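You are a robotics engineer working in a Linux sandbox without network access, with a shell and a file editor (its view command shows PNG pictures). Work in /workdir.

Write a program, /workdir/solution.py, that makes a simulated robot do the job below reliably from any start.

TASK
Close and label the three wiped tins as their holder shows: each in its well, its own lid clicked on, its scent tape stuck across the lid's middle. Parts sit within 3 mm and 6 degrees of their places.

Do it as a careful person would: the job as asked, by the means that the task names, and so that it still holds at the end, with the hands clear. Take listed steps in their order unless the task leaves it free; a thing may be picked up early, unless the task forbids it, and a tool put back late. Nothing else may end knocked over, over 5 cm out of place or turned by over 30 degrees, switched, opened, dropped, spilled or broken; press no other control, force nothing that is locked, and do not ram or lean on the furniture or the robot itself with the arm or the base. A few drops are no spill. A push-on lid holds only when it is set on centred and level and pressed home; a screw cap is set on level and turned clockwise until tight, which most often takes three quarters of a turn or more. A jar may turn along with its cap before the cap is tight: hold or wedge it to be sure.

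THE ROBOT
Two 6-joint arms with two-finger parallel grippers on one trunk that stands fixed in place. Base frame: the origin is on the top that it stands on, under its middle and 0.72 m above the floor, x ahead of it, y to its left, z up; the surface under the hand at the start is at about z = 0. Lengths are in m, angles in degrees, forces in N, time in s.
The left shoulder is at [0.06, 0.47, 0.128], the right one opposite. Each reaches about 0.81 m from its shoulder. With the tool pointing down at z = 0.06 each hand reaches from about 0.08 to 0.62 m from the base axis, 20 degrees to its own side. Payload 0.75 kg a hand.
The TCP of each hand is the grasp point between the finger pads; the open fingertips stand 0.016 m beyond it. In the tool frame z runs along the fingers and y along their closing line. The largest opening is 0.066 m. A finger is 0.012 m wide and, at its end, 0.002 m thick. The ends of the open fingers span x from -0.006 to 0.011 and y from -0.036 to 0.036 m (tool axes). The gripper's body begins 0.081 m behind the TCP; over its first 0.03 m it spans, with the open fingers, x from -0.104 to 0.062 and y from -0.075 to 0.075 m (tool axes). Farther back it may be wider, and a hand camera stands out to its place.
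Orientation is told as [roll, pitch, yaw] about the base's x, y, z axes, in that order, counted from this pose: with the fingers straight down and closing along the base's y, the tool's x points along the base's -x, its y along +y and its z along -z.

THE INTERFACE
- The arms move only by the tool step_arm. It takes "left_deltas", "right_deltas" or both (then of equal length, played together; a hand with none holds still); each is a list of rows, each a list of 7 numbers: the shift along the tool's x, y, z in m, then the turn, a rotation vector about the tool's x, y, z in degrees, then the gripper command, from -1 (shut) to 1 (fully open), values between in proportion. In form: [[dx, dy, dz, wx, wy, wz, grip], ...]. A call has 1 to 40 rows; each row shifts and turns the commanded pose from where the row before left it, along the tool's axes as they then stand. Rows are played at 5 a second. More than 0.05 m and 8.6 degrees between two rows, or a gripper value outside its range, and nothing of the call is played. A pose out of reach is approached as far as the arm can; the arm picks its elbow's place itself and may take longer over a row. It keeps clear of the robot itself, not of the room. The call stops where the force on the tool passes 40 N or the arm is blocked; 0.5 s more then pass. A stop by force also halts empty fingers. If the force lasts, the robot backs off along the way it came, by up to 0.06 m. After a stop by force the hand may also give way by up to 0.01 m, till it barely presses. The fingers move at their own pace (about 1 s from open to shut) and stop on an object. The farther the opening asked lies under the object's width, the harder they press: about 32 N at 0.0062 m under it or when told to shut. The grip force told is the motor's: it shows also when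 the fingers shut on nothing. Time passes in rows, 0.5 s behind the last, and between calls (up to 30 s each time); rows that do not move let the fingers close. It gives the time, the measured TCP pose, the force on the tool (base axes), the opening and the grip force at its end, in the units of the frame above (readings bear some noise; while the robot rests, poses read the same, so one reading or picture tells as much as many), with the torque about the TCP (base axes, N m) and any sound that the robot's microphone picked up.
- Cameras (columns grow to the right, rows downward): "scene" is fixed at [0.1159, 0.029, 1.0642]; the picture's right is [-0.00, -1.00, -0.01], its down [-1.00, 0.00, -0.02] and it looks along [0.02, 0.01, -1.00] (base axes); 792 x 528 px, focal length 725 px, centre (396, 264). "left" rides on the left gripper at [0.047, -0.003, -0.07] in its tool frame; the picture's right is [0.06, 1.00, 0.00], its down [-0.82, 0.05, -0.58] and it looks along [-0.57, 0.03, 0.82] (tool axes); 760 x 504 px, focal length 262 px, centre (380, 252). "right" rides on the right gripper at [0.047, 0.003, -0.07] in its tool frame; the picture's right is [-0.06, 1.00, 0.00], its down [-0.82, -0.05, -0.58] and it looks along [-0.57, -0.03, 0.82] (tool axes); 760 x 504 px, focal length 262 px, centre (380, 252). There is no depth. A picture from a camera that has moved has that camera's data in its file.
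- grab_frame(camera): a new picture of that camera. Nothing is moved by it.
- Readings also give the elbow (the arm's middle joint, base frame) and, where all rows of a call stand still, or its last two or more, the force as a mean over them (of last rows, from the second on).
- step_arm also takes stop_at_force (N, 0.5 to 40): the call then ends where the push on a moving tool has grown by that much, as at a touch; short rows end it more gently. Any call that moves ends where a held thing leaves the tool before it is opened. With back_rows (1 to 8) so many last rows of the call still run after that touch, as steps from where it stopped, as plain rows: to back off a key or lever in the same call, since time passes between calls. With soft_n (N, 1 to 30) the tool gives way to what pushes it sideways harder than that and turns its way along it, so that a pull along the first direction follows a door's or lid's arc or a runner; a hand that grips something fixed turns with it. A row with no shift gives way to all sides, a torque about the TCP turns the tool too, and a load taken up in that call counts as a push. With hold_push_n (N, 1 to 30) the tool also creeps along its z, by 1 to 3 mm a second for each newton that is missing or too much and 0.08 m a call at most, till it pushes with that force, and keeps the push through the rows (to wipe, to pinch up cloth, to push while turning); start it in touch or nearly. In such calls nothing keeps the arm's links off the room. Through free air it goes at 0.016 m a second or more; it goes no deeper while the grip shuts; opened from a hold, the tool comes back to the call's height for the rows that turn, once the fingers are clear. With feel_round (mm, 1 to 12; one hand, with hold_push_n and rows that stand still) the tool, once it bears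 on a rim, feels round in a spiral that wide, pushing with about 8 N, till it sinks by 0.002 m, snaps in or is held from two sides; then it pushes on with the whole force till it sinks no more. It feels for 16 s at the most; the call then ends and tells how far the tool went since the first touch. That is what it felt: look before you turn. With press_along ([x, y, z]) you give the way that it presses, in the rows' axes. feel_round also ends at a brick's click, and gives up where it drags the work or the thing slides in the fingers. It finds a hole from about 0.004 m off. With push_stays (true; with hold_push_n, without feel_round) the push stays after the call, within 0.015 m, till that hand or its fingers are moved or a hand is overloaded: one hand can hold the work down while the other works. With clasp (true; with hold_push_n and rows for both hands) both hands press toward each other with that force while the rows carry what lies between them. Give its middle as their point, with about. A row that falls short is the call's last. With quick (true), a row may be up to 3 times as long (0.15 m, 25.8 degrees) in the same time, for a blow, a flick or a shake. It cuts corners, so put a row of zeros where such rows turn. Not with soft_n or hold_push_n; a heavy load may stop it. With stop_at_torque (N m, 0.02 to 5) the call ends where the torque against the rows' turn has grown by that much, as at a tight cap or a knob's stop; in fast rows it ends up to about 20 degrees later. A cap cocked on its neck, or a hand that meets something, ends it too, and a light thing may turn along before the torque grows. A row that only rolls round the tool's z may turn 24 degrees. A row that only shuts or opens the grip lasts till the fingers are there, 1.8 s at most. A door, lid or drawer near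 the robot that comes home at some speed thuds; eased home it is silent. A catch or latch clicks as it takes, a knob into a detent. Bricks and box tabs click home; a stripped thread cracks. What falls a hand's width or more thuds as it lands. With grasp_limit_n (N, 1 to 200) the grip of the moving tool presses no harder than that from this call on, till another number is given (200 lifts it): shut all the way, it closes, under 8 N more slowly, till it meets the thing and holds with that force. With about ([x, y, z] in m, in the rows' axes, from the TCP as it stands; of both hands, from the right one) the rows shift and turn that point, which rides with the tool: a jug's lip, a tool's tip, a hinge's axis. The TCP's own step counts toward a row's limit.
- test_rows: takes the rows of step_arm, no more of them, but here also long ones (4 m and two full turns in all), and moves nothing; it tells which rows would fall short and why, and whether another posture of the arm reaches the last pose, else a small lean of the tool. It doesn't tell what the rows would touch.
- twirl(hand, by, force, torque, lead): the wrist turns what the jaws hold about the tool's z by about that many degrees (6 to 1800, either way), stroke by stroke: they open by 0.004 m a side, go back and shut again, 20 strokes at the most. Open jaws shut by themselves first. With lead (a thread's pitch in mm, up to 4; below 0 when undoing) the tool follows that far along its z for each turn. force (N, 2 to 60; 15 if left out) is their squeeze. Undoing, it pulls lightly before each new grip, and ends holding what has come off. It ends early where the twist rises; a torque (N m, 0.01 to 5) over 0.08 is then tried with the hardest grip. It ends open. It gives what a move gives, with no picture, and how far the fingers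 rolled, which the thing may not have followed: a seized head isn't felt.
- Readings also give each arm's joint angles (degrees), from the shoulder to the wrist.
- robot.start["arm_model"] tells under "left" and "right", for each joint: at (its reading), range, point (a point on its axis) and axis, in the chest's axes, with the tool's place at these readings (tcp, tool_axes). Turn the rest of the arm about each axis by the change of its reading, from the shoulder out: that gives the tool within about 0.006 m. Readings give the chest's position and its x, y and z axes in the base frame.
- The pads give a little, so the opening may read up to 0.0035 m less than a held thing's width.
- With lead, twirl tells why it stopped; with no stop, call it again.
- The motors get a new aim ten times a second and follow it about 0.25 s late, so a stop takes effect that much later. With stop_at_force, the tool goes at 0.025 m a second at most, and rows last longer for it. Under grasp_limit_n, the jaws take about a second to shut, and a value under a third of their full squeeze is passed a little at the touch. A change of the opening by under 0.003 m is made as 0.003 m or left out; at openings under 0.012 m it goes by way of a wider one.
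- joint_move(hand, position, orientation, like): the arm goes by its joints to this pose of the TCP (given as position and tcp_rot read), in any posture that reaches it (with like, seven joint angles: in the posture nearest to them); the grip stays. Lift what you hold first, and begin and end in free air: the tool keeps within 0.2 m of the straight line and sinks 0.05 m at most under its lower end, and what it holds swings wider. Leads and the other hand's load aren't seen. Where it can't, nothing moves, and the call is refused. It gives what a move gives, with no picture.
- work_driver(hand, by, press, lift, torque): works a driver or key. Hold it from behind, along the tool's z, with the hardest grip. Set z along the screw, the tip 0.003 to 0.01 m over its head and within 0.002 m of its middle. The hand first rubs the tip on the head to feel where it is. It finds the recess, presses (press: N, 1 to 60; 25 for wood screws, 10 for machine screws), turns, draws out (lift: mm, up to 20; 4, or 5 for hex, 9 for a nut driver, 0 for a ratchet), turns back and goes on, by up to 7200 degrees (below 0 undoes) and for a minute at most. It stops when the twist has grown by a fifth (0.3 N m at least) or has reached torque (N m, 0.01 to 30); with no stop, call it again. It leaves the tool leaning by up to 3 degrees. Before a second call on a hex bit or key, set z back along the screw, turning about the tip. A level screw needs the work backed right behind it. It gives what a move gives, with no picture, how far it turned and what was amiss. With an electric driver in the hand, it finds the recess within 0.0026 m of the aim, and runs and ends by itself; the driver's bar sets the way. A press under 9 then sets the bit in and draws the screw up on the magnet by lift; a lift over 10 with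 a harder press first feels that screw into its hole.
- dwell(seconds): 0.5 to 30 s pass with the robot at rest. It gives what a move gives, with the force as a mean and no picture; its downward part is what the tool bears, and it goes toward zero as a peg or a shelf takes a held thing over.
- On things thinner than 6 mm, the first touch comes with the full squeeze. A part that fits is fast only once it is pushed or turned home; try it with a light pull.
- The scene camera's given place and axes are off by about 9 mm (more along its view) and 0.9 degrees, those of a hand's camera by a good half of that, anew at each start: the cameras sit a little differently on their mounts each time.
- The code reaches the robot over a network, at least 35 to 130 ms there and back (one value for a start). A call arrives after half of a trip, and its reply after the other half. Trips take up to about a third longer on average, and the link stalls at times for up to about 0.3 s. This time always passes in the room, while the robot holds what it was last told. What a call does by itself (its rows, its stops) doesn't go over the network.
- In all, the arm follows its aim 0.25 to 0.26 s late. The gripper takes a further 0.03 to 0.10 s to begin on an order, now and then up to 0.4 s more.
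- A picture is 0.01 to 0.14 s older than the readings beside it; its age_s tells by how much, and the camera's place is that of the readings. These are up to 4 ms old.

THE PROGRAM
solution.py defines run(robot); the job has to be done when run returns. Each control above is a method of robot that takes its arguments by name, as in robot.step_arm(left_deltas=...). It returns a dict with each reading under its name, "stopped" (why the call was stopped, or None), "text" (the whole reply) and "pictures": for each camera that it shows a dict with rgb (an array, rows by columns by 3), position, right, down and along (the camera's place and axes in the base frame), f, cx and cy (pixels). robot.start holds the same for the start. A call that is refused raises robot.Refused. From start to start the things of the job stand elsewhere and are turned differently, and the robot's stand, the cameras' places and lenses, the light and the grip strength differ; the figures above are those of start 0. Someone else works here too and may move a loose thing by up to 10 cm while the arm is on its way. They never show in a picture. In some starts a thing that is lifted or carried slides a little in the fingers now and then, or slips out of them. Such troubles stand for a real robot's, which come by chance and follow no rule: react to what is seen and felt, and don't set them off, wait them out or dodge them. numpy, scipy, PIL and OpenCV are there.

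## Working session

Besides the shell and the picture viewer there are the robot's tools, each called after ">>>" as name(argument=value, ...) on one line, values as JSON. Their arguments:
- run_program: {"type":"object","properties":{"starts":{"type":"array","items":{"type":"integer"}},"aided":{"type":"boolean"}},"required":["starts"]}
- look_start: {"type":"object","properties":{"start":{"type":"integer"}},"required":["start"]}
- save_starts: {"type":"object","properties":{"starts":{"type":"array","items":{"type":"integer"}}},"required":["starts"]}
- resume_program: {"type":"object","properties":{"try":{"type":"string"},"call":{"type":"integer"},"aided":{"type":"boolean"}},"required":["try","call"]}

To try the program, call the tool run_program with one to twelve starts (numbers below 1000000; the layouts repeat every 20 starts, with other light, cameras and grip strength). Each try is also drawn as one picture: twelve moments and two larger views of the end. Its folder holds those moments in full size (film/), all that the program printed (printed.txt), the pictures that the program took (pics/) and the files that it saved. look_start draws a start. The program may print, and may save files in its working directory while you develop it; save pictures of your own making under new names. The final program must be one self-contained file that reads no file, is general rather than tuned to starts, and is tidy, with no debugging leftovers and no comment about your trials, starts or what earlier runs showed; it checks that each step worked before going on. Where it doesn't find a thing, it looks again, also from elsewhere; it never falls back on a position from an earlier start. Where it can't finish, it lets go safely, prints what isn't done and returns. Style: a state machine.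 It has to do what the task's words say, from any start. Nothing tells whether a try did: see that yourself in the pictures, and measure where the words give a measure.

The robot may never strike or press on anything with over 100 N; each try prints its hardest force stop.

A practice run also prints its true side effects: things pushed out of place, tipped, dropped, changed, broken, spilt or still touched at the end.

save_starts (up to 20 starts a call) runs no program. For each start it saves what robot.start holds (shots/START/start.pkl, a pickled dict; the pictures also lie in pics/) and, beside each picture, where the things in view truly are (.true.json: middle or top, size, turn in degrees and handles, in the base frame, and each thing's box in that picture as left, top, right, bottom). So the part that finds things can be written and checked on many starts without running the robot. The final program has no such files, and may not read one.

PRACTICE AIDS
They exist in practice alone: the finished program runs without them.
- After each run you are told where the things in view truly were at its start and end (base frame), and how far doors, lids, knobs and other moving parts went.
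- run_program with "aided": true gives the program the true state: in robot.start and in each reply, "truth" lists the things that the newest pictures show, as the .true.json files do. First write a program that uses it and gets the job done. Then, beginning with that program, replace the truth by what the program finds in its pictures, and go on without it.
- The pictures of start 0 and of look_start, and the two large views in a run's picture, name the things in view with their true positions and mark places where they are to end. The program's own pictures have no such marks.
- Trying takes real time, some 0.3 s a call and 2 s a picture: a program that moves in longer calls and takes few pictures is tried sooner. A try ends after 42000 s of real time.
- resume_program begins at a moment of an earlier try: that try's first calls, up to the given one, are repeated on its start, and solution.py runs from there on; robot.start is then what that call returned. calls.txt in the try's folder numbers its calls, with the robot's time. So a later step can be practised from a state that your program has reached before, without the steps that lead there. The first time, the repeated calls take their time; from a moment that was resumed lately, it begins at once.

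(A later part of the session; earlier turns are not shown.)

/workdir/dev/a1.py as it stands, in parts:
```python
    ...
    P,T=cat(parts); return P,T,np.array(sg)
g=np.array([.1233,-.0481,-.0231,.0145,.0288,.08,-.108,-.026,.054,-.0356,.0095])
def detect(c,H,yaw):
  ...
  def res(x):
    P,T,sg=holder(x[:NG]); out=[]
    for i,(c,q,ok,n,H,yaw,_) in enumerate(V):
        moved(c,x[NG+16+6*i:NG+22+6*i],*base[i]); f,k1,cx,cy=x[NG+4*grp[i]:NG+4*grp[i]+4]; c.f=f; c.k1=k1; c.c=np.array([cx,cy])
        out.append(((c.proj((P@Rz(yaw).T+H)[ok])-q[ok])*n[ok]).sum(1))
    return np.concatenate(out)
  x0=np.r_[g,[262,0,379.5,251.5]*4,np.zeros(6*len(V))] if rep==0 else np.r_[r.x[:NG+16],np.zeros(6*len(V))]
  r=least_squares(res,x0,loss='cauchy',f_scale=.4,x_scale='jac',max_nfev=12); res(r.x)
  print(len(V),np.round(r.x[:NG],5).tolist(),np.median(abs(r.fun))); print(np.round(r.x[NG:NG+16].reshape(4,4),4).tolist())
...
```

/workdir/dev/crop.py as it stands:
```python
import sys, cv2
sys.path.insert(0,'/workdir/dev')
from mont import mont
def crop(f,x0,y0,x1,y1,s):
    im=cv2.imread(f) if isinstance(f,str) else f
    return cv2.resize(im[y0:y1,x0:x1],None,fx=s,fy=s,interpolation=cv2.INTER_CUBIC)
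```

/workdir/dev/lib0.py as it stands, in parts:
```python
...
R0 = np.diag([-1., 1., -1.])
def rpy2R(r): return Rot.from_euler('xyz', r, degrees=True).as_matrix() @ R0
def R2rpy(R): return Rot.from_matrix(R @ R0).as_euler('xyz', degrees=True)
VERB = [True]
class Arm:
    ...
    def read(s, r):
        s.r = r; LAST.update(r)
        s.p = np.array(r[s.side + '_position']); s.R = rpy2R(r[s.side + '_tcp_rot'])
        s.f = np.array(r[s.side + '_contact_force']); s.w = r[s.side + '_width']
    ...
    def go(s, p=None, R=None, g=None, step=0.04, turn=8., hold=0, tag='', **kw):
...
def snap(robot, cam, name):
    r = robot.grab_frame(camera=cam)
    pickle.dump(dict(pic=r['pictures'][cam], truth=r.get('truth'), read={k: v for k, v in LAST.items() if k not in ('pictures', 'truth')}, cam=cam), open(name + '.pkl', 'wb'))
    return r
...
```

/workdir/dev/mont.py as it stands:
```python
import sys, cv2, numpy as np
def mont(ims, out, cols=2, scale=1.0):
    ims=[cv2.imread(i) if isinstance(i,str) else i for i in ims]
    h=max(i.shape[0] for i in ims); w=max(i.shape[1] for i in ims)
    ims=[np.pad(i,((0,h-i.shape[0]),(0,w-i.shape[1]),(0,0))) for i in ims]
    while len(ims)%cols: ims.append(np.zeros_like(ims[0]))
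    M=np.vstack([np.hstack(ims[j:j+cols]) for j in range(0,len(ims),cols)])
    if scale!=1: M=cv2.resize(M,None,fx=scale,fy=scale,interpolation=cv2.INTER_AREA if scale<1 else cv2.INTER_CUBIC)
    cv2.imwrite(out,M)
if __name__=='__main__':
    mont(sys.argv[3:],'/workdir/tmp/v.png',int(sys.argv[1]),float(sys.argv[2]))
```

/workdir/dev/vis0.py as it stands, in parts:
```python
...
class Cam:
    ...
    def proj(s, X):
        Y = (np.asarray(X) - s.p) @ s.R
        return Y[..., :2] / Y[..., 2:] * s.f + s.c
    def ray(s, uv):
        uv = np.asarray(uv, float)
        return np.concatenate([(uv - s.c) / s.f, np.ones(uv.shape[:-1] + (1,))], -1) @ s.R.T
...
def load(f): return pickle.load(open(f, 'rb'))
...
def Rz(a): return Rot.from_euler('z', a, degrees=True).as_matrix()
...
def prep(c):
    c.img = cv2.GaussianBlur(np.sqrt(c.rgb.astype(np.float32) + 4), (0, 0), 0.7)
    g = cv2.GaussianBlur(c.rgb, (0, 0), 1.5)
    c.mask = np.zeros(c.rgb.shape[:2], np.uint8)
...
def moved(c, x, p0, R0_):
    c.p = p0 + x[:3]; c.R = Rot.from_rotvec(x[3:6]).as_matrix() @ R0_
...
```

View /workdir/tmp/v.png

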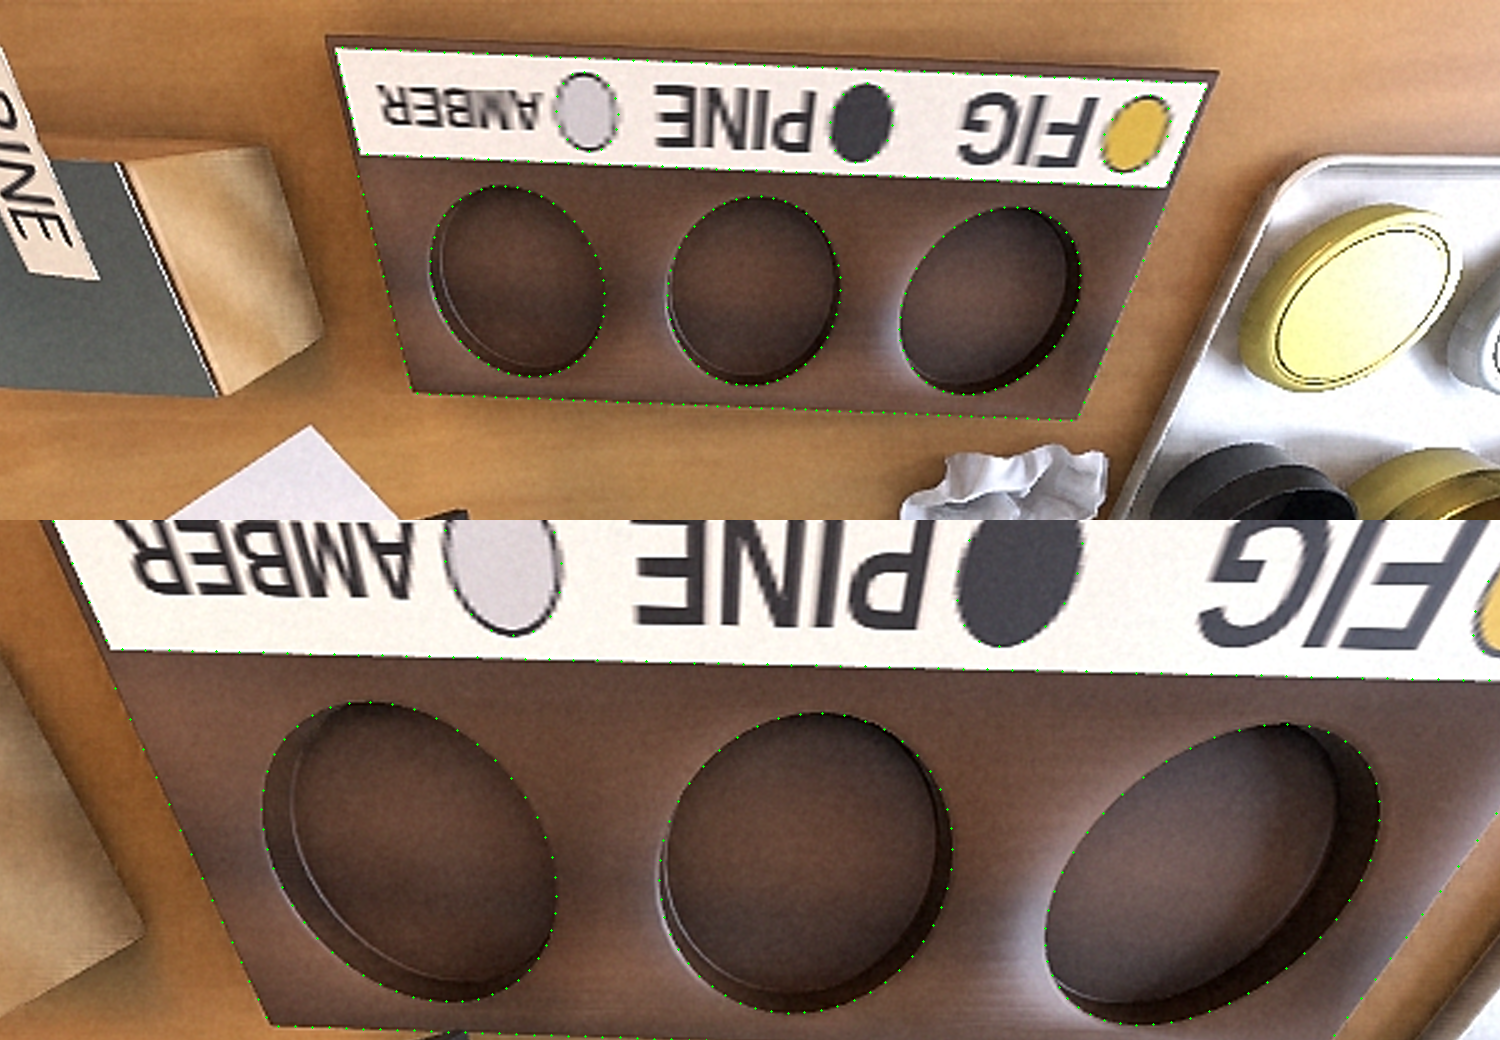

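```bash
cd /workdir; python3 - <<'EOF'
s=open('/workdir/dev/a1.py').read()
s=s.replace("g=np.array([.1233,-.0481,-.0231,.0145,.0288,.08,-.108,-.026,.054,-.0356,.0095])","g=np.array([.123,-.0478,-.0232,.0128,.0293,.08,-.1081,-.0276,.0528,-.0355,.0092])")
s=s.replace("    return np.concatenate(out)","    out.append((x[NG:NG+16]-[262,0,379.5,251.5]*4)*[FIX,1e5,FIX,FIX]*4 if 0 else (x[NG:NG+16]-np.array([262,0,379.5,251.5]*4))*np.array([FIX,1e5,FIX,FIX]*4))\n    return np.concatenate(out)")
s=s.replace("  V=allv;","  FIX=[0,0,0][rep]; V=allv;").replace("loss='cauchy',f_scale=.4,x_scale='jac',max_nfev=12","loss='soft_l1',f_scale=.2,x_scale='jac',max_nfev=25")
s=s.replace("out.append(((c.proj((P@Rz(yaw).T+H)[ok])-q[ok])*n[ok]).sum(1))","out.append(np.clip(((c.proj((P@Rz(yaw).T+H)[ok])-q[ok])*n[ok]).sum(1),-1.2,1.2))")
s=s.replace("FIX=[0,0,0][rep]","FIX=[0,0,300][rep]")
open('/workdir/dev/a1.py','w').write(s)
EOF
time python3 dev/a1.py
cat > dev/a2.py <<'EOF'
import sys; sys.path.insert(0,'dev')
from vis0 import *
rows=load('tmp/rows.pkl')
def fk(m,q):
    R=np.eye(3); t=np.zeros(3); ax=[]; pts=[]
    for a,p,d in zip(m['axis'],m['point'],np.radians(np.array(q)-m['at'])):
        a=np.array(a);p=np.array(p)+[0,0,.128]
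        ax.append(R@a); pts.append(R@p+t)
        if not a.any(): continue
        Q=Rot.from_rotvec(a/np.linalg.norm(a)*d).as_matrix()
        t=R@(p-Q@p)+t; R=R@Q
    return R@(np.array(m['tcp'])+[0,0,.128])+t, R@np.array(m['tool_axes']).T, np.array(ax), np.array(pts)
for run in ['004_start0','004_start3']:
  m=load(f'shots/{run[-1]}/start.pkl')['arm_model']
  for side in ['left','right']:
    A=[];b=[];ks=[]
    for r in rows:
        if r['run']!=run or r['cam']!=side: continue
        q=r['read'][side+'_joint angles']; p,R,ax,pts=fk(m[side],q)
        J=np.zeros((6,12))
        for i,j in enumerate([0,1,3,4,5,6]): J[:3,i]=np.cross(ax[j],r['pr']-pts[j]); J[3:,i]=ax[j]
        J[:3,6:9]=R; J[3:,9:]=R
        A.append(J); b.append(np.r_[r['p']-r['pr'],Rot.from_matrix(r['R']@r['Rr'].T).as_rotvec()]); ks.append(r['k'])
    w=np.array([1e3]*3+[200]*3); pri=1/np.array([.04]*6+[.004]*3+[.007]*3)
    x=np.linalg.lstsq(np.vstack([J*w[:,None] for J in A]+[np.diag(pri)]),np.concatenate([y*w for y in b]+[np.zeros(12)]),rcond=None)[0]
    print(run,side,np.round(np.degrees(x[:6]),2),np.round(x[6:9]*1000,1),np.round(np.degrees(x[9:]),2))
    for k,J,y in zip(ks,A,b):
        e=y-J@x; print('  ',k,np.round(y[:3]*1000,1),np.round(np.degrees(y[3:]),1),' res',np.round(e[:3]*1000,1),np.round(np.degrees(e[3:]),1))
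EOF
python3 dev/a2.py
```

```text
36 [0.12274, -0.04757, -0.02316, 0.01269, 0.02924, 0.07977, -0.10807, -0.02759, 0.05271, -0.03539, 0.00916] 0.13536900047460343
[[265.6752, 0.0, 378.7486, 253.5106], [264.196, 0.0, 378.7571, 252.9491], [266.3167, 0.0, 379.6278, 254.5991], [262.7151, 0.0, 378.7364, 253.1678]]
36 [0.1227, -0.04757, -0.02317, 0.01268, 0.02923, 0.07974, -0.10803, -0.02759, 0.0527, -0.03539, 0.00916] 0.12994798317925482
[[265.504, 0.0, 378.7384, 253.3156], [264.3478, 0.0, 378.9222, 253.0649], [266.3256, 0.0, 379.6335, 254.5264], [261.5127, 0.0, 377.7178, 251.6627]]
36 [0.12274, -0.04773, -0.02333, 0.01258, 0.02928, 0.07988, -0.10806, -0.02758, 0.05271, -0.03555, 0.00916] 0.15105737585572782
[[262.5931, 0.0, 379.5, 251.6823], [262.0007, -0.0, 379.5, 251.5001], [263.5543, 0.0, 379.4999, 252.8862], [262.0142, 0.0, 379.5, 251.5002]]
004_start0 left [ 3.31 -1.35  2.12 -3.08 -5.35  3.65] [ 1.6 -0.1  1.7] [-0.69 -0.17 -0.11]
   0 [-15.8 -13.1  -6.3] [-1.5 -5.1  0.4]  res [-1.1 -0.4  0.5] [ 0.1  0.1 -0. ]
   1 [-15.3 -12.3  -6.3] [-1.6 -5.1 -0.1]  res [0.1 0.2 0. ] [0.  0.1 0. ]
   2 [-12.9 -11.6  -5.8] [-0.9 -5.2 -0.3]  res [-0.6 -0.8  2. ] [0.1 0.2 0.1]
   3 [-17.1 -12.6  -6.6] [-2.  -4.9  0.2]  res [ 1.3  1.7 -1.5] [-0.1  0.1 -0. ]
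   4 [-15.7 -12.   -6.7] [-1.5 -5.2 -0.2]  res [-0.1  0.3 -0.2] [0.  0.  0.1]
   5 [-15.4 -11.7  -6.8] [-1.7 -5.1 -0.5]  res [ 0.5  0.1 -1. ] [-0.  -0.   0.1]
   6 [-15.3 -11.9  -6.8] [-1.5 -5.2 -0.2]  res [ 0.2  0.2 -0.3] [0.  0.1 0.1]
   7 [-15.5 -10.6  -7.1] [-1.8 -5.9 -0.2]  res [-0.6  0.5 -0.2] [ 0.  -0.2  0.1]
   8 [-15.2 -10.4  -5.1] [-2.5 -6.  -0.3]  res [-1.4 -1.   0.1] [ 0.2 -0.4  0. ]
   9 [-16.6 -11.5  -9.9] [-0.1 -5.5  0.7]  res [ 0.9  2.6 -0.7] [-0.7  0.  -0.1]
   10 [-17.2 -13.   -5.4] [-2.4 -4.8 -1. ]  res [-1.7 -2.3 -0.3] [ 0.4 -0.1  0.2]
   11 [-14.4 -11.2  -4.3] [-0.9 -4.9  0.4]  res [ 0.5 -0.1  1.3] [-0.2 -0.6 -0.1]
   12 [-15.6 -13.   -5. ] [-1.6 -4.9 -0.1]  res [-0.5  0.1 -0.2] [-0.  -0.1  0.1]
004_start0 right [ 0.67 -1.34  5.8  -1.58 -5.31 -2.51] [ -6.4   0.4 -13.7] [ 0.28  0.55 -0.07]
   20 [ 0.6 -3.7 -6. ] [-0.3 -1.8  2.7]  res [-3.8 -2.1 -0.1] [-0.1 -0.2  0. ]
   21 [ 1.7 -3.5 -5.9] [-0.4 -1.7  2.8]  res [-0.5  2.9  0.5] [-0.2  0.  -0.2]
   22 [ 1.8 -3.5 -7.2] [-0.3 -2.2  2.7]  res [-0.8  4.  -0.2] [ 0.  -0.1  0.3]
   23 [ 2.8  5.  -4.1] [-0.8 -2.2  2.7]  res [ 2.1  0.7 -1. ] [-0.3  0.1 -0.3]
   24 [  1.5 -25.9  -8.9] [-0.5 -3.1  2.5]  res [ 3.4 -4.8  0.8] [0.2 0.  0.3]
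004_start3 left [ 0.11  0.49 -0.67 -1.91  1.9   2.53] [-2.  -0.5  2. ] [-0.83 -0.04 -0.07]
   0 [ 3.7 -0.5 -3.1] [ 3.3 -1.2  2.5]  res [-1.  -0.7  0.5] [ 0.2 -0.  -0.1]
   1 [ 4.5  0.2 -3.3] [ 3.1 -1.2  2.2]  res [-0.2 -0.2  0.2] [ 0. -0. -0.]
   2 [ 5.8  0.2 -2.8] [ 3.3 -0.6  2. ]  res [ 1.2 -0.2  0.2] [0.1 0.4 0.1]
   3 [ 4.5  0.8 -3.6] [ 3.  -1.3  2.5]  res [0.  0.2 0.7] [-0.1 -0.1 -0.1]
   4 [ 4.4  0.5 -3.8] [ 3.2 -1.2  2.2]  res [-0.2 -0.  -0.2] [ 0. -0.  0.]
   5 [ 5.3  0.9 -3.9] [ 3.  -1.1  2.1]  res [ 0.7  0.4 -0.3] [-0.1  0.   0.1]
   6 [ 4.8  0.8 -3.7] [ 3.2 -1.2  2.2]  res [ 0.2  0.3 -0. ] [0.  0.1 0. ]
   7 [ 2.4 -0.5 -2.4] [ 2.9 -1.9  2.1]  res [-0.1 -0.1 -0.4] [ 0.  -0.1 -0. ]
   8 [ 0.4  0.5 -1.4] [ 2.1 -2.3  2.1]  res [-0.1  0.1 -0.7] [-0.1 -0.2  0. ]
   9 [ 2.7 -0.2 -3.6] [ 4.  -0.8  1.2]  res [-0.2 -0.9  1.1] [-0.   0.1 -0.1]
   10 [ 5.7  0.4 -3.7] [ 2.6 -1.7  2.6]  res [ 0.1  0.4 -0.9] [ 0.1 -0.2  0.1]
   11 [ 3.9 -0.2 -4.2] [ 3.  -0.1  1.5]  res [ 0.3  0.1 -0.5] [-0.1 -0.   0. ]
   12 [ 4.8  2.2 -4. ] [ 2.9 -0.9  2.2]  res [-0.7  0.4  0.3] [-0.1 -0.1  0. ]
004_start3 right [ 1.77 -2.85 -1.17 -0.11  0.17 -1.53] [-0.2 -4.1 25.1] [-0.55 -0.85 -0.  ]
   20 [-13.5  -1.3   3.2] [ 4.5 -2.3  3.2]  res [0.6 0.1 1.4] [0.5 0.5 0.1]
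   21 [-11.7   0.1   3.8] [ 4.2 -2.3  3. ]  res [ 0.9 -2.3  2. ] [ 0.2  0.5 -0.1]
   22 [-11.    0.    4.1] [ 4.2 -2.7  2.6]  res [ 2.5 -6.7  0.2] [ 0.2  0.2 -0.3]
   23 [-10.6   6.6   2.2] [ 4.2 -1.8  3.5]  res [-4.4  1.  -0.6] [-0.4 -0.6  0.1]
   24 [-13.   22.8   2.4] [ 3.6 -4.6  1.8]  res [-2.1  7.3 -3.7] [-0.2 -1.6 -0.8]
real	0m39.347s
user	0m48.926s
sys	0m0.426s
```

```bash
cd /workdir; python3 -c "
import sys; sys.path.insert(0,'dev')
from vis0 import *
a=cv2.imread('tmp/004_start0.png');b=cv2.imread('tmp/004_start3.png')
h=a.shape[0]//6
mont([a[5*h:],b[5*h:]],'tmp/v.png',1)
for r in load('tmp/rows.pkl'):
    if r['k']>21: print(r['k'],r['pr'],r['read']['right_position'],r['read']['right_tcp_rot'],r['sc'])
"
```

```text
22 [0.2469 0.0499 0.2125] [0.2939, 0.0711, 0.1452] [19.6, -0.1, -0.1] 274.37498577404676
23 [0.2411 0.0204 0.2057] [0.264, 0.0742, 0.1441] [-0.3, -10.2, 69.6] 236.03748190929667
24 [0.2114 0.0412 0.1819] [0.2647, 0.0748, 0.1254] [38.4, 0.0, -9.8] 175.38457908364214
22 [ 0.1869 -0.0197  0.2077] [0.2346, 0.0018, 0.1409] [19.6, -0.6, -0.1] 292.0416840390071
23 [ 0.1828 -0.0484  0.2038] [0.2055, 0.0057, 0.1425] [-0.4, -10.1, 69.7] 177.11805029579602
24 [ 0.1522 -0.0261  0.1855] [0.2062, 0.0071, 0.1291] [38.7, -0.3, -10.2] 151.3094470374973
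```

View /workdir/tmp/v.png

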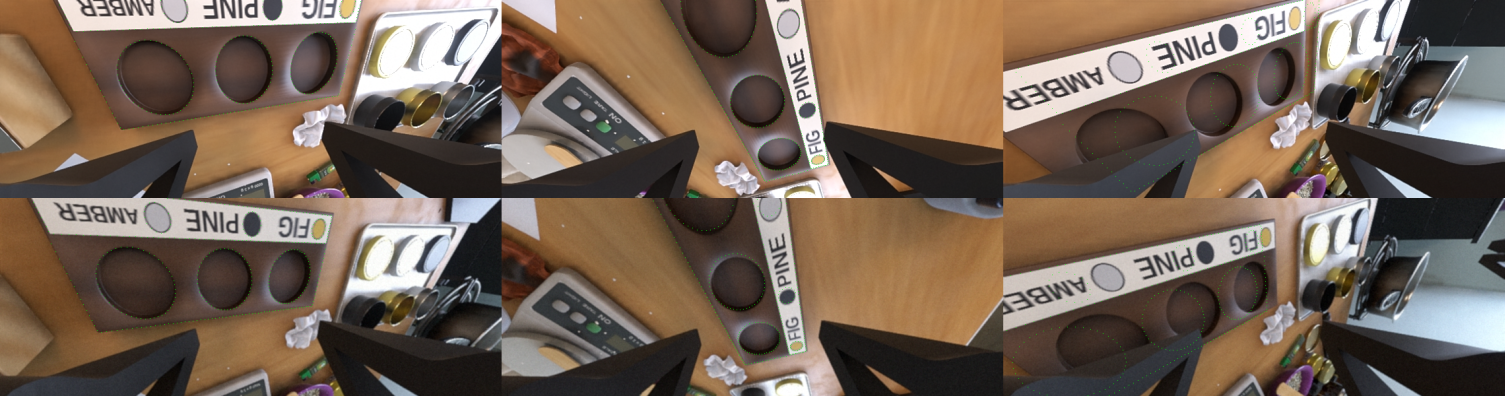

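```bash
cd /workdir; cat >> dev/lib0.py <<'EOF'
def Rax(a, d): return Rot.from_euler(a, d, degrees=True).as_matrix()
def tapeR(yaw, t, phi=0): return Rax('z', yaw) @ Rax('y', -(90 - t)) @ Rax('z', 90) @ R0 @ Rax('y', phi)
def settle(A, p, R=None, n=3, tol=0.0006, **kw):
    p = np.array(p, float)
    A.go(p + getattr(A, 'off', 0), R, hold=1, **kw)
    for i in range(n):
        if np.linalg.norm(A.p - p) < tol: break
        A.go(A.cp + p - A.p, hold=1)
    A.off = A.cp - p
    print('   settled', np.round((A.p - p) * 1000, 1))
EOF
cat > dev/e3.py <<'EOF'
def run(robot):
    L, R = Arm(robot, 'left'), Arm(robot, 'right')
    R.go([0.22, -0.12, 0.2], rpy2R([0, 0, 90]))
    Rt = tapeR(-2, 30); tip = np.array([0.235, -0.0835, 0.0703])
    R.go(tip - 0.07 * Rt[:, 2] + [0, 0, 0.02], Rt, g=-0.2)
    settle(R, tip - 0.046 * Rt[:, 2], Rt); print(R.r['right_joint angles'])
    snap(robot, 'right', 'a')
    L.go([0.25, 0.1, 0.16], rpy2R([0, 0, -90]))
    L.go([0.25, -0.02, 0.10], rpy2R([0, -35, -90])); print(L.r['left_joint angles'])
    snap(robot, 'left', 'b'); snap(robot, 'scene', 'c')
EOF
cat dev/lib0.py dev/e3.py > solution.py
```

```text
(no output)
```

>>> run_program(starts=[0])

```text
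start 0: the program ran to its end; ended at 12 s after 9 calls; force stops 0; side effects: none; picture: runs/005_start0/film.png
truly, at the start (base frame, m): tin holder middle [0.263, 0.105, 0.011], turned -88.0 degrees; wiped tin middle [0.339, 0.393, 0.023], turned -86.0 degrees; scent tape middle [0.253, -0.18, 0.07], turned 5.0 degrees; wiped tin middle [0.344, 0.317, 0.023], turned -86.0 degrees; scent tape middle [0.249, -0.084, 0.07], turned -2.0 degrees; wiped tin middle [0.334, 0.469, 0.023], turned -86.0 degrees; scent tape middle [0.251, -0.132, 0.07], turned 3.0 degrees; push lid middle [0.264, 0.312, 0.01], turned -86.0 degrees; push lid middle [0.254, 0.464, 0.01], turned -86.0 degrees; push lid middle [0.259, 0.388, 0.01], turned -86.0 degrees; tape block middle [0.278, -0.131, 0.035], turned -88.0 degrees; paper tissue middle [0.415, -0.087, 0.0], its own corners [[0.343, -0.074, 0.0], [0.397, -0.158, 0.0], [0.487, -0.101, 0.0], [0.433, -0.017, 0.0]], 100% lying open; crumpled tissue middle [0.355, 0.224, 0.009], its own corners [[0.328, 0.26, 0.006], [0.334, 0.197, 0.0], [0.382, 0.194, 0.0], [0.376, 0.249, 0.001]], 61% lying open; scale light button middle [0.462, 0.033, 0.024], slid to -0.0 (shut 0.0, open 0.001); lighter middle [0.444, 0.268, 0.006], turned -60.0 degrees; scale tare button middle [0.46, 0.05, 0.024], slid to -0.0 (shut 0.0, open 0.001)
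truly, at the end (base frame, m): tin holder middle [0.263, 0.105, 0.011], turned -88.0 degrees; wiped tin middle [0.339, 0.393, 0.023], turned -86.0 degrees; scent tape middle [0.253, -0.18, 0.07], turned 5.0 degrees; wiped tin middle [0.344, 0.317, 0.023], turned -86.0 degrees; scent tape middle [0.249, -0.084, 0.07], turned -2.0 degrees; wiped tin middle [0.334, 0.469, 0.023], turned -86.0 degrees; scent tape middle [0.251, -0.132, 0.07], turned 3.0 degrees; push lid middle [0.264, 0.312, 0.01], turned -86.0 degrees; push lid middle [0.254, 0.464, 0.01], turned -86.0 degrees; push lid middle [0.259, 0.388, 0.01], turned -86.0 degrees; tape block middle [0.278, -0.131, 0.035], turned -88.0 degrees; paper tissue middle [0.415, -0.087, 0.0], its own corners [[0.343, -0.074, 0.0], [0.397, -0.158, 0.0], [0.487, -0.101, 0.0], [0.433, -0.017, 0.0]], 100% lying open; scale light button middle [0.462, 0.033, 0.024], slid to -0.0 (shut 0.0, open 0.001); scale tare button middle [0.46, 0.05, 0.024], slid to -0.0 (shut 0.0, open 0.001); scale power button middle [0.457, 0.067, 0.024], slid to -0.0 (shut 0.0, open 0.001); rag middle [0.5, -0.025, 0.009], its own corners [[0.454, 0.008, 0.005], [0.473, -0.056, 0.001], [0.539, -0.059, 0.005], [0.538, 0.007, 0.006]], 56% lying open
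truly, parts that move: scale light button slides from 0 (shut) to 1 (open) mm: -0 at the start, -0 to -0 on the way, -0 at the end; scale tare button slides from 0 (shut) to 1 (open) mm: -0 at the start, -0 to -0 on the way, -0 at the end; lighter button slides from 0 (shut) to 4 (open) mm: -0 at the start, -0 to -0 on the way, -0 at the end; scale power button slides from 0 (shut) to 1 (open) mm: -0 at the start, -0 to -0 on the way, -0 at the end
 right t=3.0 cmd [ 220. -120.  200.] err [ 2.2  1.  -5.3] rerr [-0.7  0.  -0.4] f [ 6.6 13.5  3.6] w 0.0659 gf 0.0 stop None
 right t=5.2 cmd [174.4 -81.4 125.3] err [1.5 0.6 5.7] rerr [1.2 0.1 0. ] f [0.5 2.7 4.2] w 0.026 gf 0.2 stop None
 right t=6.1 cmd [195.2 -82.1  93.3] err [0.4 0.2 8.1] rerr [ 1.  -0.5  0.2] f [-1.7  2.5  5. ] w 0.026 gf 0.1 stop None
 right t=7.1 cmd [194.8 -82.3  85.2] err [0.8 0.1 7.7] rerr [ 1.  -0.5 -0. ] f [-0.8  1.9  4.3] w 0.026 gf 0.1 stop None
   settled [ 0.4 -0.1 -0.4]
[95.6, 21.5, 0.0, 108.8, -62.8, 76.3, 39.9]
 left t=10.2 cmd [250. 100. 160.] err [1.4 3.5 0.9] rerr [ 0.5 -0.2  0.6] f [-4.6 10.1 -1.9] w 0.0659 gf 0.1 stop None
 left t=11.8 cmd [250. -20. 100.] err [1.7 1.  5.3] rerr [ 0.4 -0.6  0.1] f [ 1.9 -1.4  4.8] w 0.0659 gf 0.0 stop None
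[63.2, 17.9, 0.0, 96.9, 24.9, 36.1, -43.4]
```

```bash
cd /workdir; python3 -c "
import sys; sys.path.insert(0,'dev')
from vis0 import *
r='runs/005_start0/'
I=lambda n: load(r+n+'.pkl')['pic']['rgb'][...,::-1].copy()
mont([I('a'),I('b')],'tmp/v.png',2)
"
```

```text
(no output)
```

View /workdir/tmp/v.png

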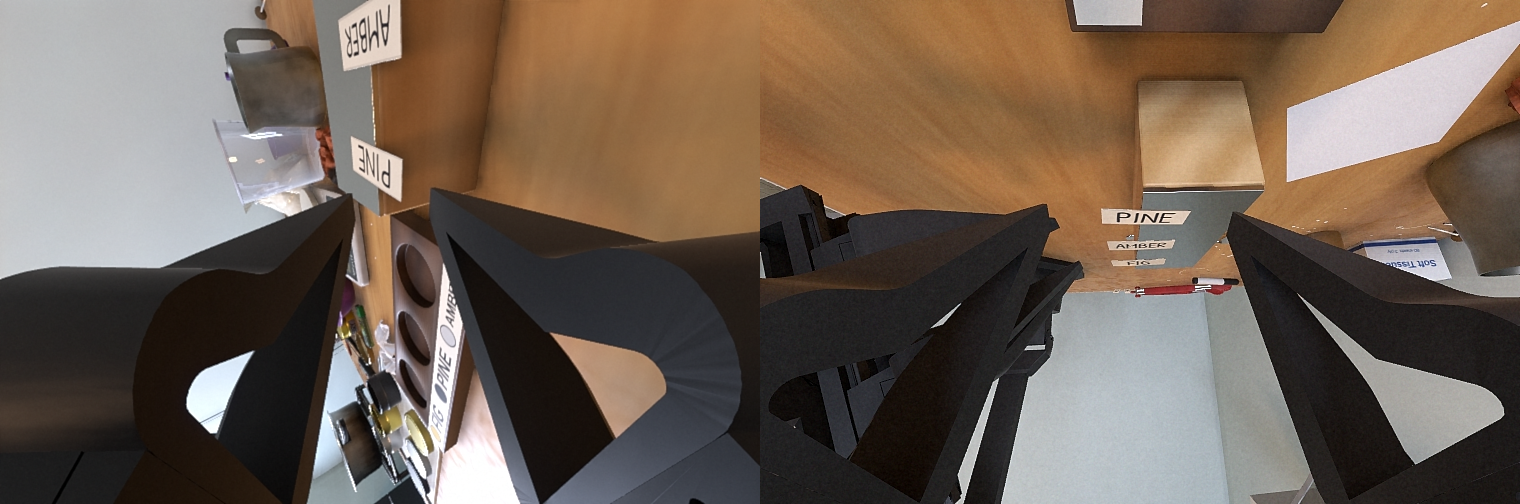

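```bash
cd /workdir; cat > dev/a3.py <<'EOF'
import sys; sys.path.insert(0,'dev')
from vis0 import *
d=load('runs/005_start0/a.pkl'); c=Cam(d['pic']); prep(c); pr,Rr=c.p.copy(),c.R.copy()
def tape(o,y): return np.array([(.024,-.009,0),(-.024,-.009,0),(-.024,.009,0),(.024,.009,0)])@Rz(y).T+o
X=np.vstack([tape((.249,-.084,.0703),-2),tape((.251,-.132,.0703),3)])
uv=np.array([(351,139),(404,160),(402,201),(353,171),(338,22),(401,-10),(401,57),(343,71)])
ok=[0,1,2,3,4,6,7]
def res(x):
    moved(c,x,pr,Rr); return np.r_[(c.proj(X)-uv)[ok].ravel(),x[:3]*100,x[3:]*20]
r=least_squares(res,np.zeros(6)); print(np.round(res(r.x),1),np.round(r.x[:3]*1000,1),np.round(np.degrees(r.x[3:]),1))
a,b=c.ray((350.5,194)),c.ray((431,188)); a/=np.linalg.norm(a); b/=np.linalg.norm(b)
s=0.026/np.linalg.norm(a-b); tip=c.p+(a+b)/2*s; print('tip corner',tip,s)
R=rpy2R(d['read']['right_tcp_rot']); print('read tip',np.array(d['read']['right_position'])+R@[.006,0,.016])
# mean finger tip corners over all starts
for side in ('left','right'):
    ims=[]
    for i in range(20):
        im=load(f'shots/{i}/start.pkl')['pictures'][side]['rgb'][...,::-1]
        if i<10: ims.append(crop(im,240,160,540,280,1))
    mont(ims,f'tmp/{side}.png',5)
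mont(['tmp/left.png','tmp/right.png'],'tmp/v.png',1)
EOF
python3 dev/a3.py
```

```text
[-0.1 -1.9 -0.6 -0.8  0.1  1.   0.6  0.5 -0.5 -0.2  0.3  0.2  0.2  1.2
  0.7  0.8  0.5 -1.   0.3  0.4] [6.9 8.1 5.5] [-2.8  0.8  1.3]
tip corner [ 0.20724695 -0.08837714  0.08737598] 0.08779292851828005
read tip [ 0.20931264 -0.08854401  0.08491771]
```

View /workdir/tmp/v.png

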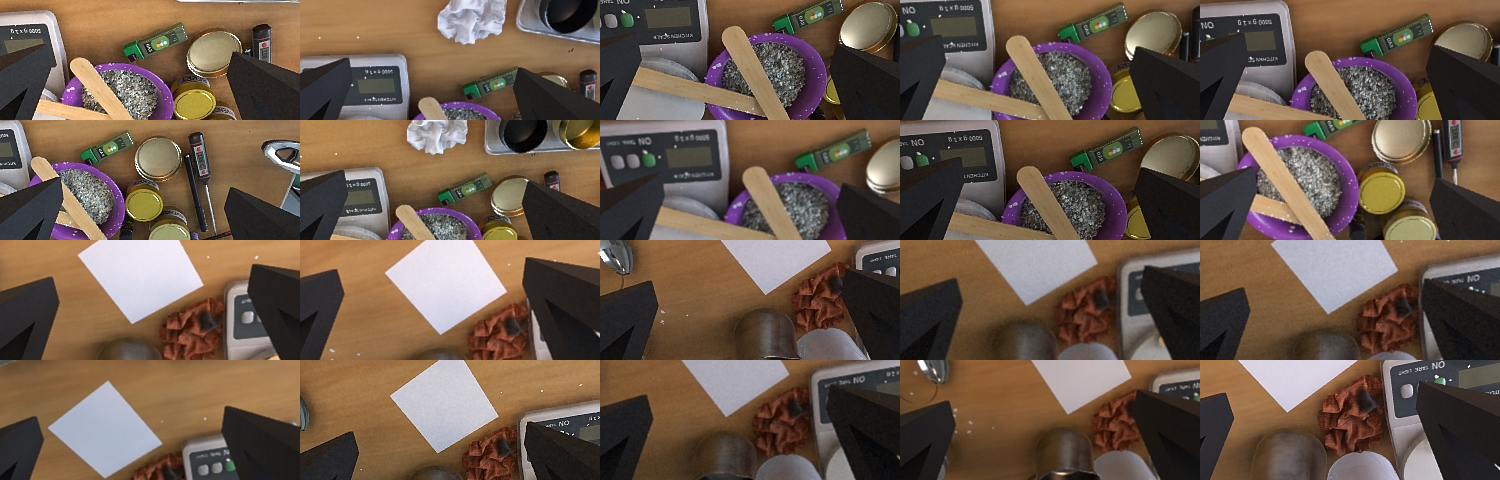

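```bash
cd /workdir; cat > dev/e3.py <<'EOF'
def run(robot):
    L, R = Arm(robot, 'left'), Arm(robot, 'right')
    R.go([0.22, -0.12, 0.2], rpy2R([0, 0, 90]))
    Rt = tapeR(-2, 30); tip = np.array([0.237, -0.0835, 0.0693])
    R.go(tip - 0.07 * Rt[:, 2] + [0, 0, 0.02], Rt, g=-0.2)
    settle(R, tip - 0.046 * Rt[:, 2], Rt)
    L.go([0.24, 0.1, 0.16], rpy2R([0, 0, -90]))
    L.go([0.24, -0.035, 0.095], rpy2R([0, -45, -90]))
    def both(n): snap(robot, 'right', n + 'r'); snap(robot, 'left', n + 'l')
    settle(R, tip - 0.016 * Rt[:, 2], Rt, step=0.01); both('a')
    R.go(g=-1, hold=3); both('b')
    R.go(R.cp + [0.002, 0, 0.008], step=0.003); both('c')
    R.go(R.cp + [0.004, 0, 0.010], step=0.003); both('d')
    R.go(R.cp + [0.004, 0, 0.012], step=0.003); both('e')
    R.go(R.cp + [0.0, 0, 0.012], step=0.003); both('f')
EOF
cat dev/lib0.py dev/e3.py > solution.py
cat > dev/show.py <<'EOF'
import sys; sys.path.insert(0,'/workdir/dev')
from vis0 import *
# show.py run cols scale x0 y0 x1 y1 names...
r='/workdir/runs/'+sys.argv[1]+'/'; b=list(map(int,sys.argv[4:8]))
mont([crop(load(r+n+'.pkl')['pic']['rgb'][...,::-1].copy(),*b,float(sys.argv[3])) for n in sys.argv[8:]],'/workdir/tmp/v.png',int(sys.argv[2]))
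EOF
```

```text
(no output)
```

>>> run_program(starts=[0])

```text
start 0: the program ran to its end; ended at 26 s after 29 calls; force stops 0; side effects: scent tape pine is still touched; picture: runs/006_start0/film.png
truly, at the start (base frame, m): tin holder middle [0.263, 0.105, 0.011], turned -88.0 degrees; wiped tin middle [0.339, 0.393, 0.023], turned -86.0 degrees; scent tape middle [0.253, -0.18, 0.07], turned 5.0 degrees; wiped tin middle [0.344, 0.317, 0.023], turned -86.0 degrees; scent tape middle [0.249, -0.084, 0.07], turned -2.0 degrees; wiped tin middle [0.334, 0.469, 0.023], turned -86.0 degrees; scent tape middle [0.251, -0.132, 0.07], turned 3.0 degrees; push lid middle [0.264, 0.312, 0.01], turned -86.0 degrees; push lid middle [0.254, 0.464, 0.01], turned -86.0 degrees; push lid middle [0.259, 0.388, 0.01], turned -86.0 degrees; tape block middle [0.278, -0.131, 0.035], turned -88.0 degrees; paper tissue middle [0.415, -0.087, 0.0], its own corners [[0.343, -0.074, 0.0], [0.397, -0.158, 0.0], [0.487, -0.101, 0.0], [0.433, -0.017, 0.0]], 100% lying open; crumpled tissue middle [0.355, 0.224, 0.009], its own corners [[0.328, 0.26, 0.006], [0.334, 0.197, 0.0], [0.382, 0.194, 0.0], [0.376, 0.249, 0.001]], 61% lying open; scale light button middle [0.462, 0.033, 0.024], slid to -0.0 (shut 0.0, open 0.001); lighter middle [0.444, 0.268, 0.006], turned -60.0 degrees; scale tare button middle [0.46, 0.05, 0.024], slid to -0.0 (shut 0.0, open 0.001)
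truly, at the end (base frame, m): tin holder middle [0.263, 0.105, 0.011], turned -88.0 degrees; wiped tin middle [0.339, 0.393, 0.023], turned -86.0 degrees; scent tape middle [0.253, -0.18, 0.07], turned 5.0 degrees; wiped tin middle [0.344, 0.317, 0.023], turned -86.0 degrees; scent tape middle [0.253, -0.088, 0.084], turned -4.0 degrees; wiped tin middle [0.334, 0.469, 0.023], turned -86.0 degrees; scent tape middle [0.251, -0.132, 0.07], turned 3.0 degrees; push lid middle [0.264, 0.312, 0.01], turned -86.0 degrees; push lid middle [0.254, 0.464, 0.01], turned -86.0 degrees; push lid middle [0.259, 0.388, 0.01], turned -86.0 degrees; tape block middle [0.278, -0.131, 0.035], turned -88.0 degrees; paper tissue middle [0.415, -0.087, 0.0], its own corners [[0.343, -0.074, 0.0], [0.397, -0.158, 0.0], [0.487, -0.101, 0.0], [0.433, -0.017, 0.0]], 100% lying open; scale light button middle [0.462, 0.033, 0.024], slid to -0.0 (shut 0.0, open 0.001); scale tare button middle [0.46, 0.05, 0.024], slid to -0.0 (shut 0.0, open 0.001); spoon middle [0.34, -0.285, 0.009], turned 6.0 degrees; scale power button middle [0.457, 0.067, 0.024], slid to -0.0 (shut 0.0, open 0.001)
truly, parts that move: scale light button slides from 0 (shut) to 1 (open) mm: -0 at the start, -0 to -0 on the way, -0 at the end; scale tare button slides from 0 (shut) to 1 (open) mm: -0 at the start, -0 to -0 on the way, -0 at the end; lighter button slides from 0 (shut) to 4 (open) mm: -0 at the start, -0 to -0 on the way, -0 at the end; scale power button slides from 0 (shut) to 1 (open) mm: -0 at the start, -0 to -0 on the way, -0 at the end
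 right t=3.0 cmd [ 220. -120.  200.] err [ 2.2  1.  -5.3] rerr [-0.7  0.  -0.4] f [ 6.6 13.5  3.6] w 0.0659 gf 0.0 stop None
 right t=5.2 cmd [176.4 -81.4 124.3] err [1.3 0.6 5.6] rerr [ 1.2  0.1 -0.1] f [0.5 2.8 4.3] w 0.026 gf 0.2 stop None
 right t=6.1 cmd [197.2 -82.1  92.3] err [0.9 0.7 8.3] rerr [ 0.9 -0.5 -0. ] f [-1.6  2.5  5. ] w 0.026 gf 0.1 stop None
 right t=7.1 cmd [196.3 -82.8  84. ] err [ 1.9 -0.2  7.4] rerr [ 0.9 -0.5 -0.2] f [-0.2  2.   4.3] w 0.026 gf 0.1 stop None
 right t=8.1 cmd [195.3 -81.9  84.9] err [ 2.4 -0.9  6.2] rerr [ 0.9 -0.5 -0.2] f [ 1.7 -3.   3.8] w 0.026 gf 0.0 stop None
 right t=9.0 cmd [194.7 -81.2  86.1] err [ 2.6 -1.5  4.9] rerr [ 0.7 -0.5 -0. ] f [ 1.5 -9.9  0.6] w 0.026 gf 0.1 stop None
   settled [ 0.1 -0.6 -1.3]
 left t=12.0 cmd [240. 100. 160.] err [1.2 4.1 1.2] rerr [ 0.3 -0.3  0.5] f [-3.5  9.9 -2.6] w 0.0659 gf 0.0 stop None
 left t=13.8 cmd [240. -35.  95.] err [ 0.1 -0.6  4.5] rerr [ 0.2 -0.9 -0.7] f [ 0.9 -1.8  4.1] w 0.0659 gf 0.0 stop None
 right t=15.2 cmd [220.7 -82.1  71.1] err [-0.1  1.3  7.4] rerr [ 0.9 -0.6 -0. ] f [-0.7  2.7  5.4] w 0.026 gf 0.1 stop None
 right t=16.1 cmd [223.3 -84.4  69.9] err [0.4 1.7 7. ] rerr [ 0.8 -0.6 -0. ] f [-1.9  4.6  4.1] w 0.026 gf 0.1 stop None
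 right t=17.1 cmd [222.7 -84.7  70.3] err [1.  2.  6.6] rerr [ 0.8 -0.6 -0. ] f [-0.5  3.4  3. ] w 0.026 gf 0.0 stop None
 right t=18.1 cmd [222.2 -85.   70.7] err [1.3 1.5 5.5] rerr [ 0.6 -0.6 -0. ] f [-0.4  4.8  2.5] w 0.026 gf 0.1 stop None
   settled [ 0.3 -0.5 -1.1]
 right t=20.0 cmd [222.2 -85.   70.7] err [1.7 1.  7.8] rerr [ 1.  -1.1 -0.2] f [0.5 2.3 3.5] w 0.0 gf 30.4 stop None
 right t=21.3 cmd [224.2 -85.   78.7] err [-0.4  0.5 -1. ] rerr [-0.2 -0.9  0.3] f [-0.3  0.9 -1.3] w 0.0 gf 30.9 stop None
 right t=22.8 cmd [228.2 -85.   88.7] err [-0.9 -1.3 -8.8] rerr [-1.4 -1.   0.3] f [-0.5  1.4 -8.1] w 0.0 gf 30.2 stop None
 right t=24.5 cmd [232.2 -85.  100.7] err [ -2.5  -1.8 -11.6] rerr [-2.3 -0.5  0.9] f [-1.8  1.1 -7.6] w 0.0 gf 30.3 stop None
 right t=26.0 cmd [232.2 -85.  112.7] err [ -2.1  -2.3 -13.7] rerr [-2.9 -0.4  1. ] f [ -1.4  -0.3 -10.9] w 0.0 gf 30.4 stop None
```

```bash
cd /workdir; python3 dev/show.py 006_start0 6 1.25 290 120 490 300 ar br cr dr er fr al bl cl dl el fl; python3 -c "
import cv2; a=cv2.imread('/workdir/tmp/v.png'); cv2.imwrite('/workdir/tmp/v1.png',a[:225])"; python3 dev/show.py 006_start0 3 3 295 180 460 290 al bl cl dl el fl; python3 dev/mont.py 1 1 tmp/v.png tmp/v1.png; python3 -c "
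import cv2; a=cv2.imread('/workdir/tmp/v.png'); cv2.imwrite('/workdir/tmp/v.png',a[:885])"
```

```text
(no output)
```

View /workdir/tmp/v.png

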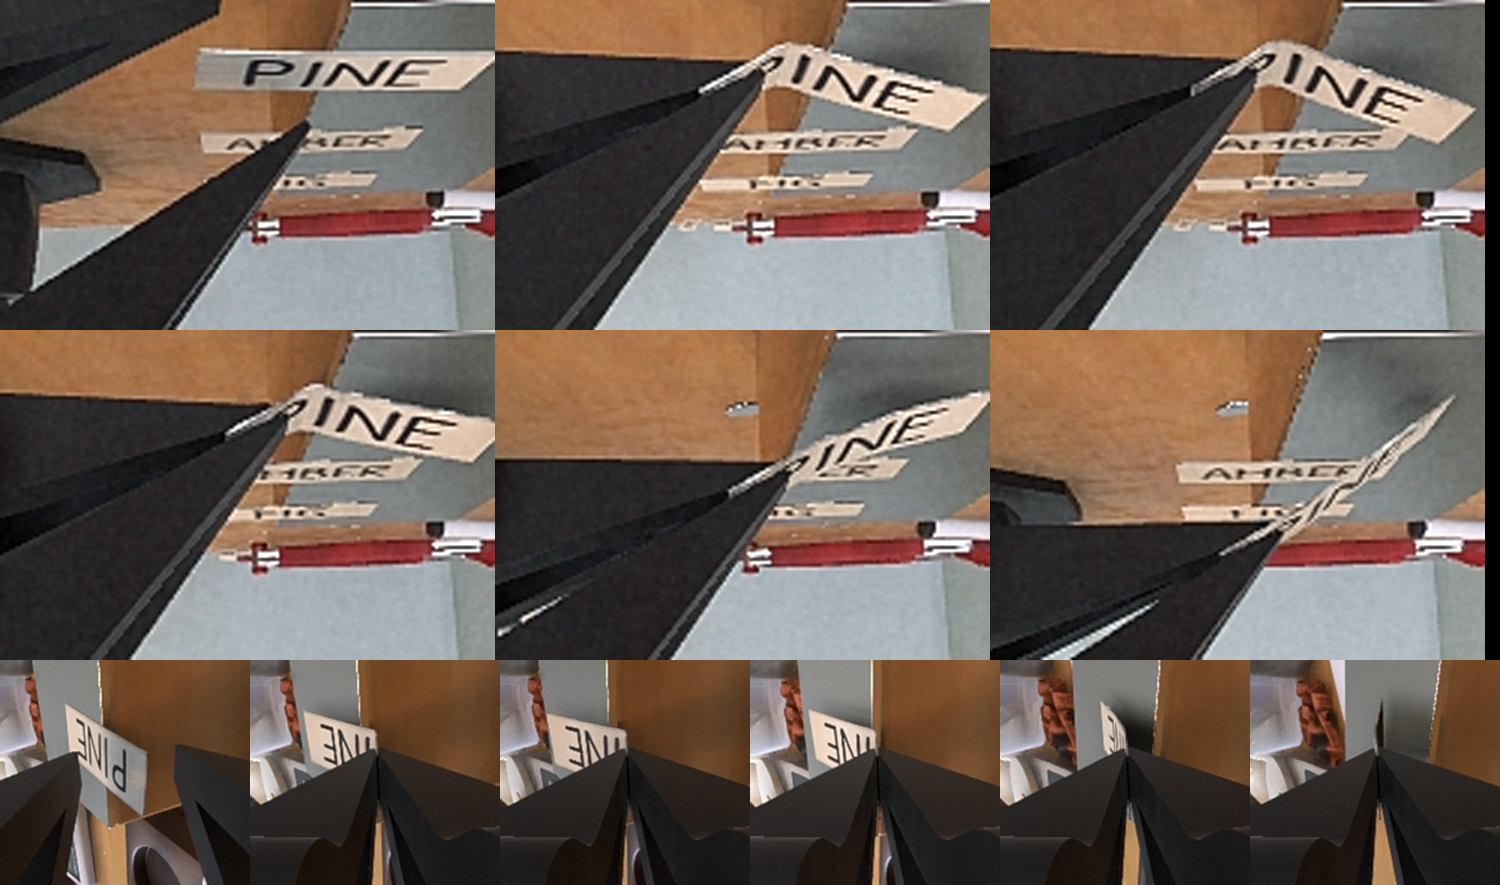

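```bash
cd /workdir; cat >> dev/lib0.py <<'EOF'
class Chain:
    def __init__(s, start, side):
        m = start['arm_model'][side]; o = np.array(start['chest position'])
        keep = [i for i, a in enumerate(m['axis']) if np.any(a)]; s.keep = keep
        s.axis = np.array(m['axis'])[keep]; s.axis /= np.linalg.norm(s.axis, axis=1, keepdims=True)
        s.point = np.array(m['point'])[keep] + o; s.q0 = np.radians(m['at'])[keep]
        s.tcp = np.array(m['tcp']) + o; u, _, v = np.linalg.svd(np.array(m['tool_axes']).T); s.R = u @ v
    def fk(s, q):
        R = np.eye(3); t = np.zeros(3); ax = []; pt = []
        for a, p, Q in zip(s.axis, s.point, Rot.from_rotvec(s.axis * (q - s.q0)[:, None]).as_matrix()):
            ax.append(R @ a); pt.append(R @ p + t); t = R @ (p - Q @ p) + t; R = R @ Q
        p = R @ s.tcp + t; ax = np.array(ax)
        return p, R @ s.R, np.vstack([np.cross(ax, p - np.array(pt)).T, ax.T])
    def ik(s, p, R, q):
        q = q.copy()
        for i in range(30):
            a, B, J = s.fk(q); e = np.r_[p - a, Rot.from_matrix(R @ B.T).as_rotvec()]
            if abs(e).max() < 1e-6: break
            q += np.clip(np.linalg.solve(J.T @ J + 1e-6 * np.eye(6), J.T @ e), -.3, .3)
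        return q
EOF
cat > dev/e4.py <<'EOF'
def run(robot):
    VERB[0] = False; log = []
    for side, poses in [('left', [([0.25, 0.39, 0.16], rpy2R([0, 0, 0])), ([0.25, 0.05, 0.16], rpy2R([0, 0, 0])), ([0.25, 0.42, 0.22], rpy2R([0, 0, 0]))]),
                        ('right', [([0.22, -0.15, 0.2], rpy2R([0, 0, 90])), ([0.22, -0.15, 0.17], tapeR(0, 30)), ([0.26, 0.12, 0.15], tapeR(70, 30))])]:
        A = Arm(robot, side); K = Chain(robot.start, side)
        for k, (p, R) in enumerate(poses):
            r = robot.joint_move(hand=side, position=list(p), orientation=[float(v) for v in R2rpy(R)]); A.read(r); A.cp, A.cR = np.array(p), R
            print(side, r['t'], r['stopped'], A.p - p, r[side + '_joint angles'])
            if (side, k) in (('left', 2), ('right', 0)): continue
            q = np.radians(r[side + '_joint angles'])[K.keep]; q0 = K.ik(np.array(p), R, q)
            seq = [0, 0] + list(np.arange(1, 7) * .4) + [2.4] * 2 + list(2.4 - np.arange(1, 13) * .4) + [-2.4] * 2 + [2, -2, 0, 2, 0, 0]
            for d in seq:
                qc = q0 + np.radians(d); a, B, _ = K.fk(qc); r = A.go(a, B, turn=8.5)
                q = K.ik(A.p, A.R, q); J = K.fk(q)[2]
                log.append(dict(side=side, k=k, d=d, t=r['t'], qc=qc, q=q, qr=np.radians(r[side + '_joint angles'])[K.keep], tau=J.T @ np.r_[A.f, r[side + '_ft_torque']]))
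    pickle.dump(log, open('log.pkl', 'wb'))
EOF
cat dev/lib0.py dev/e4.py > solution.py
```

```text
(no output)
```

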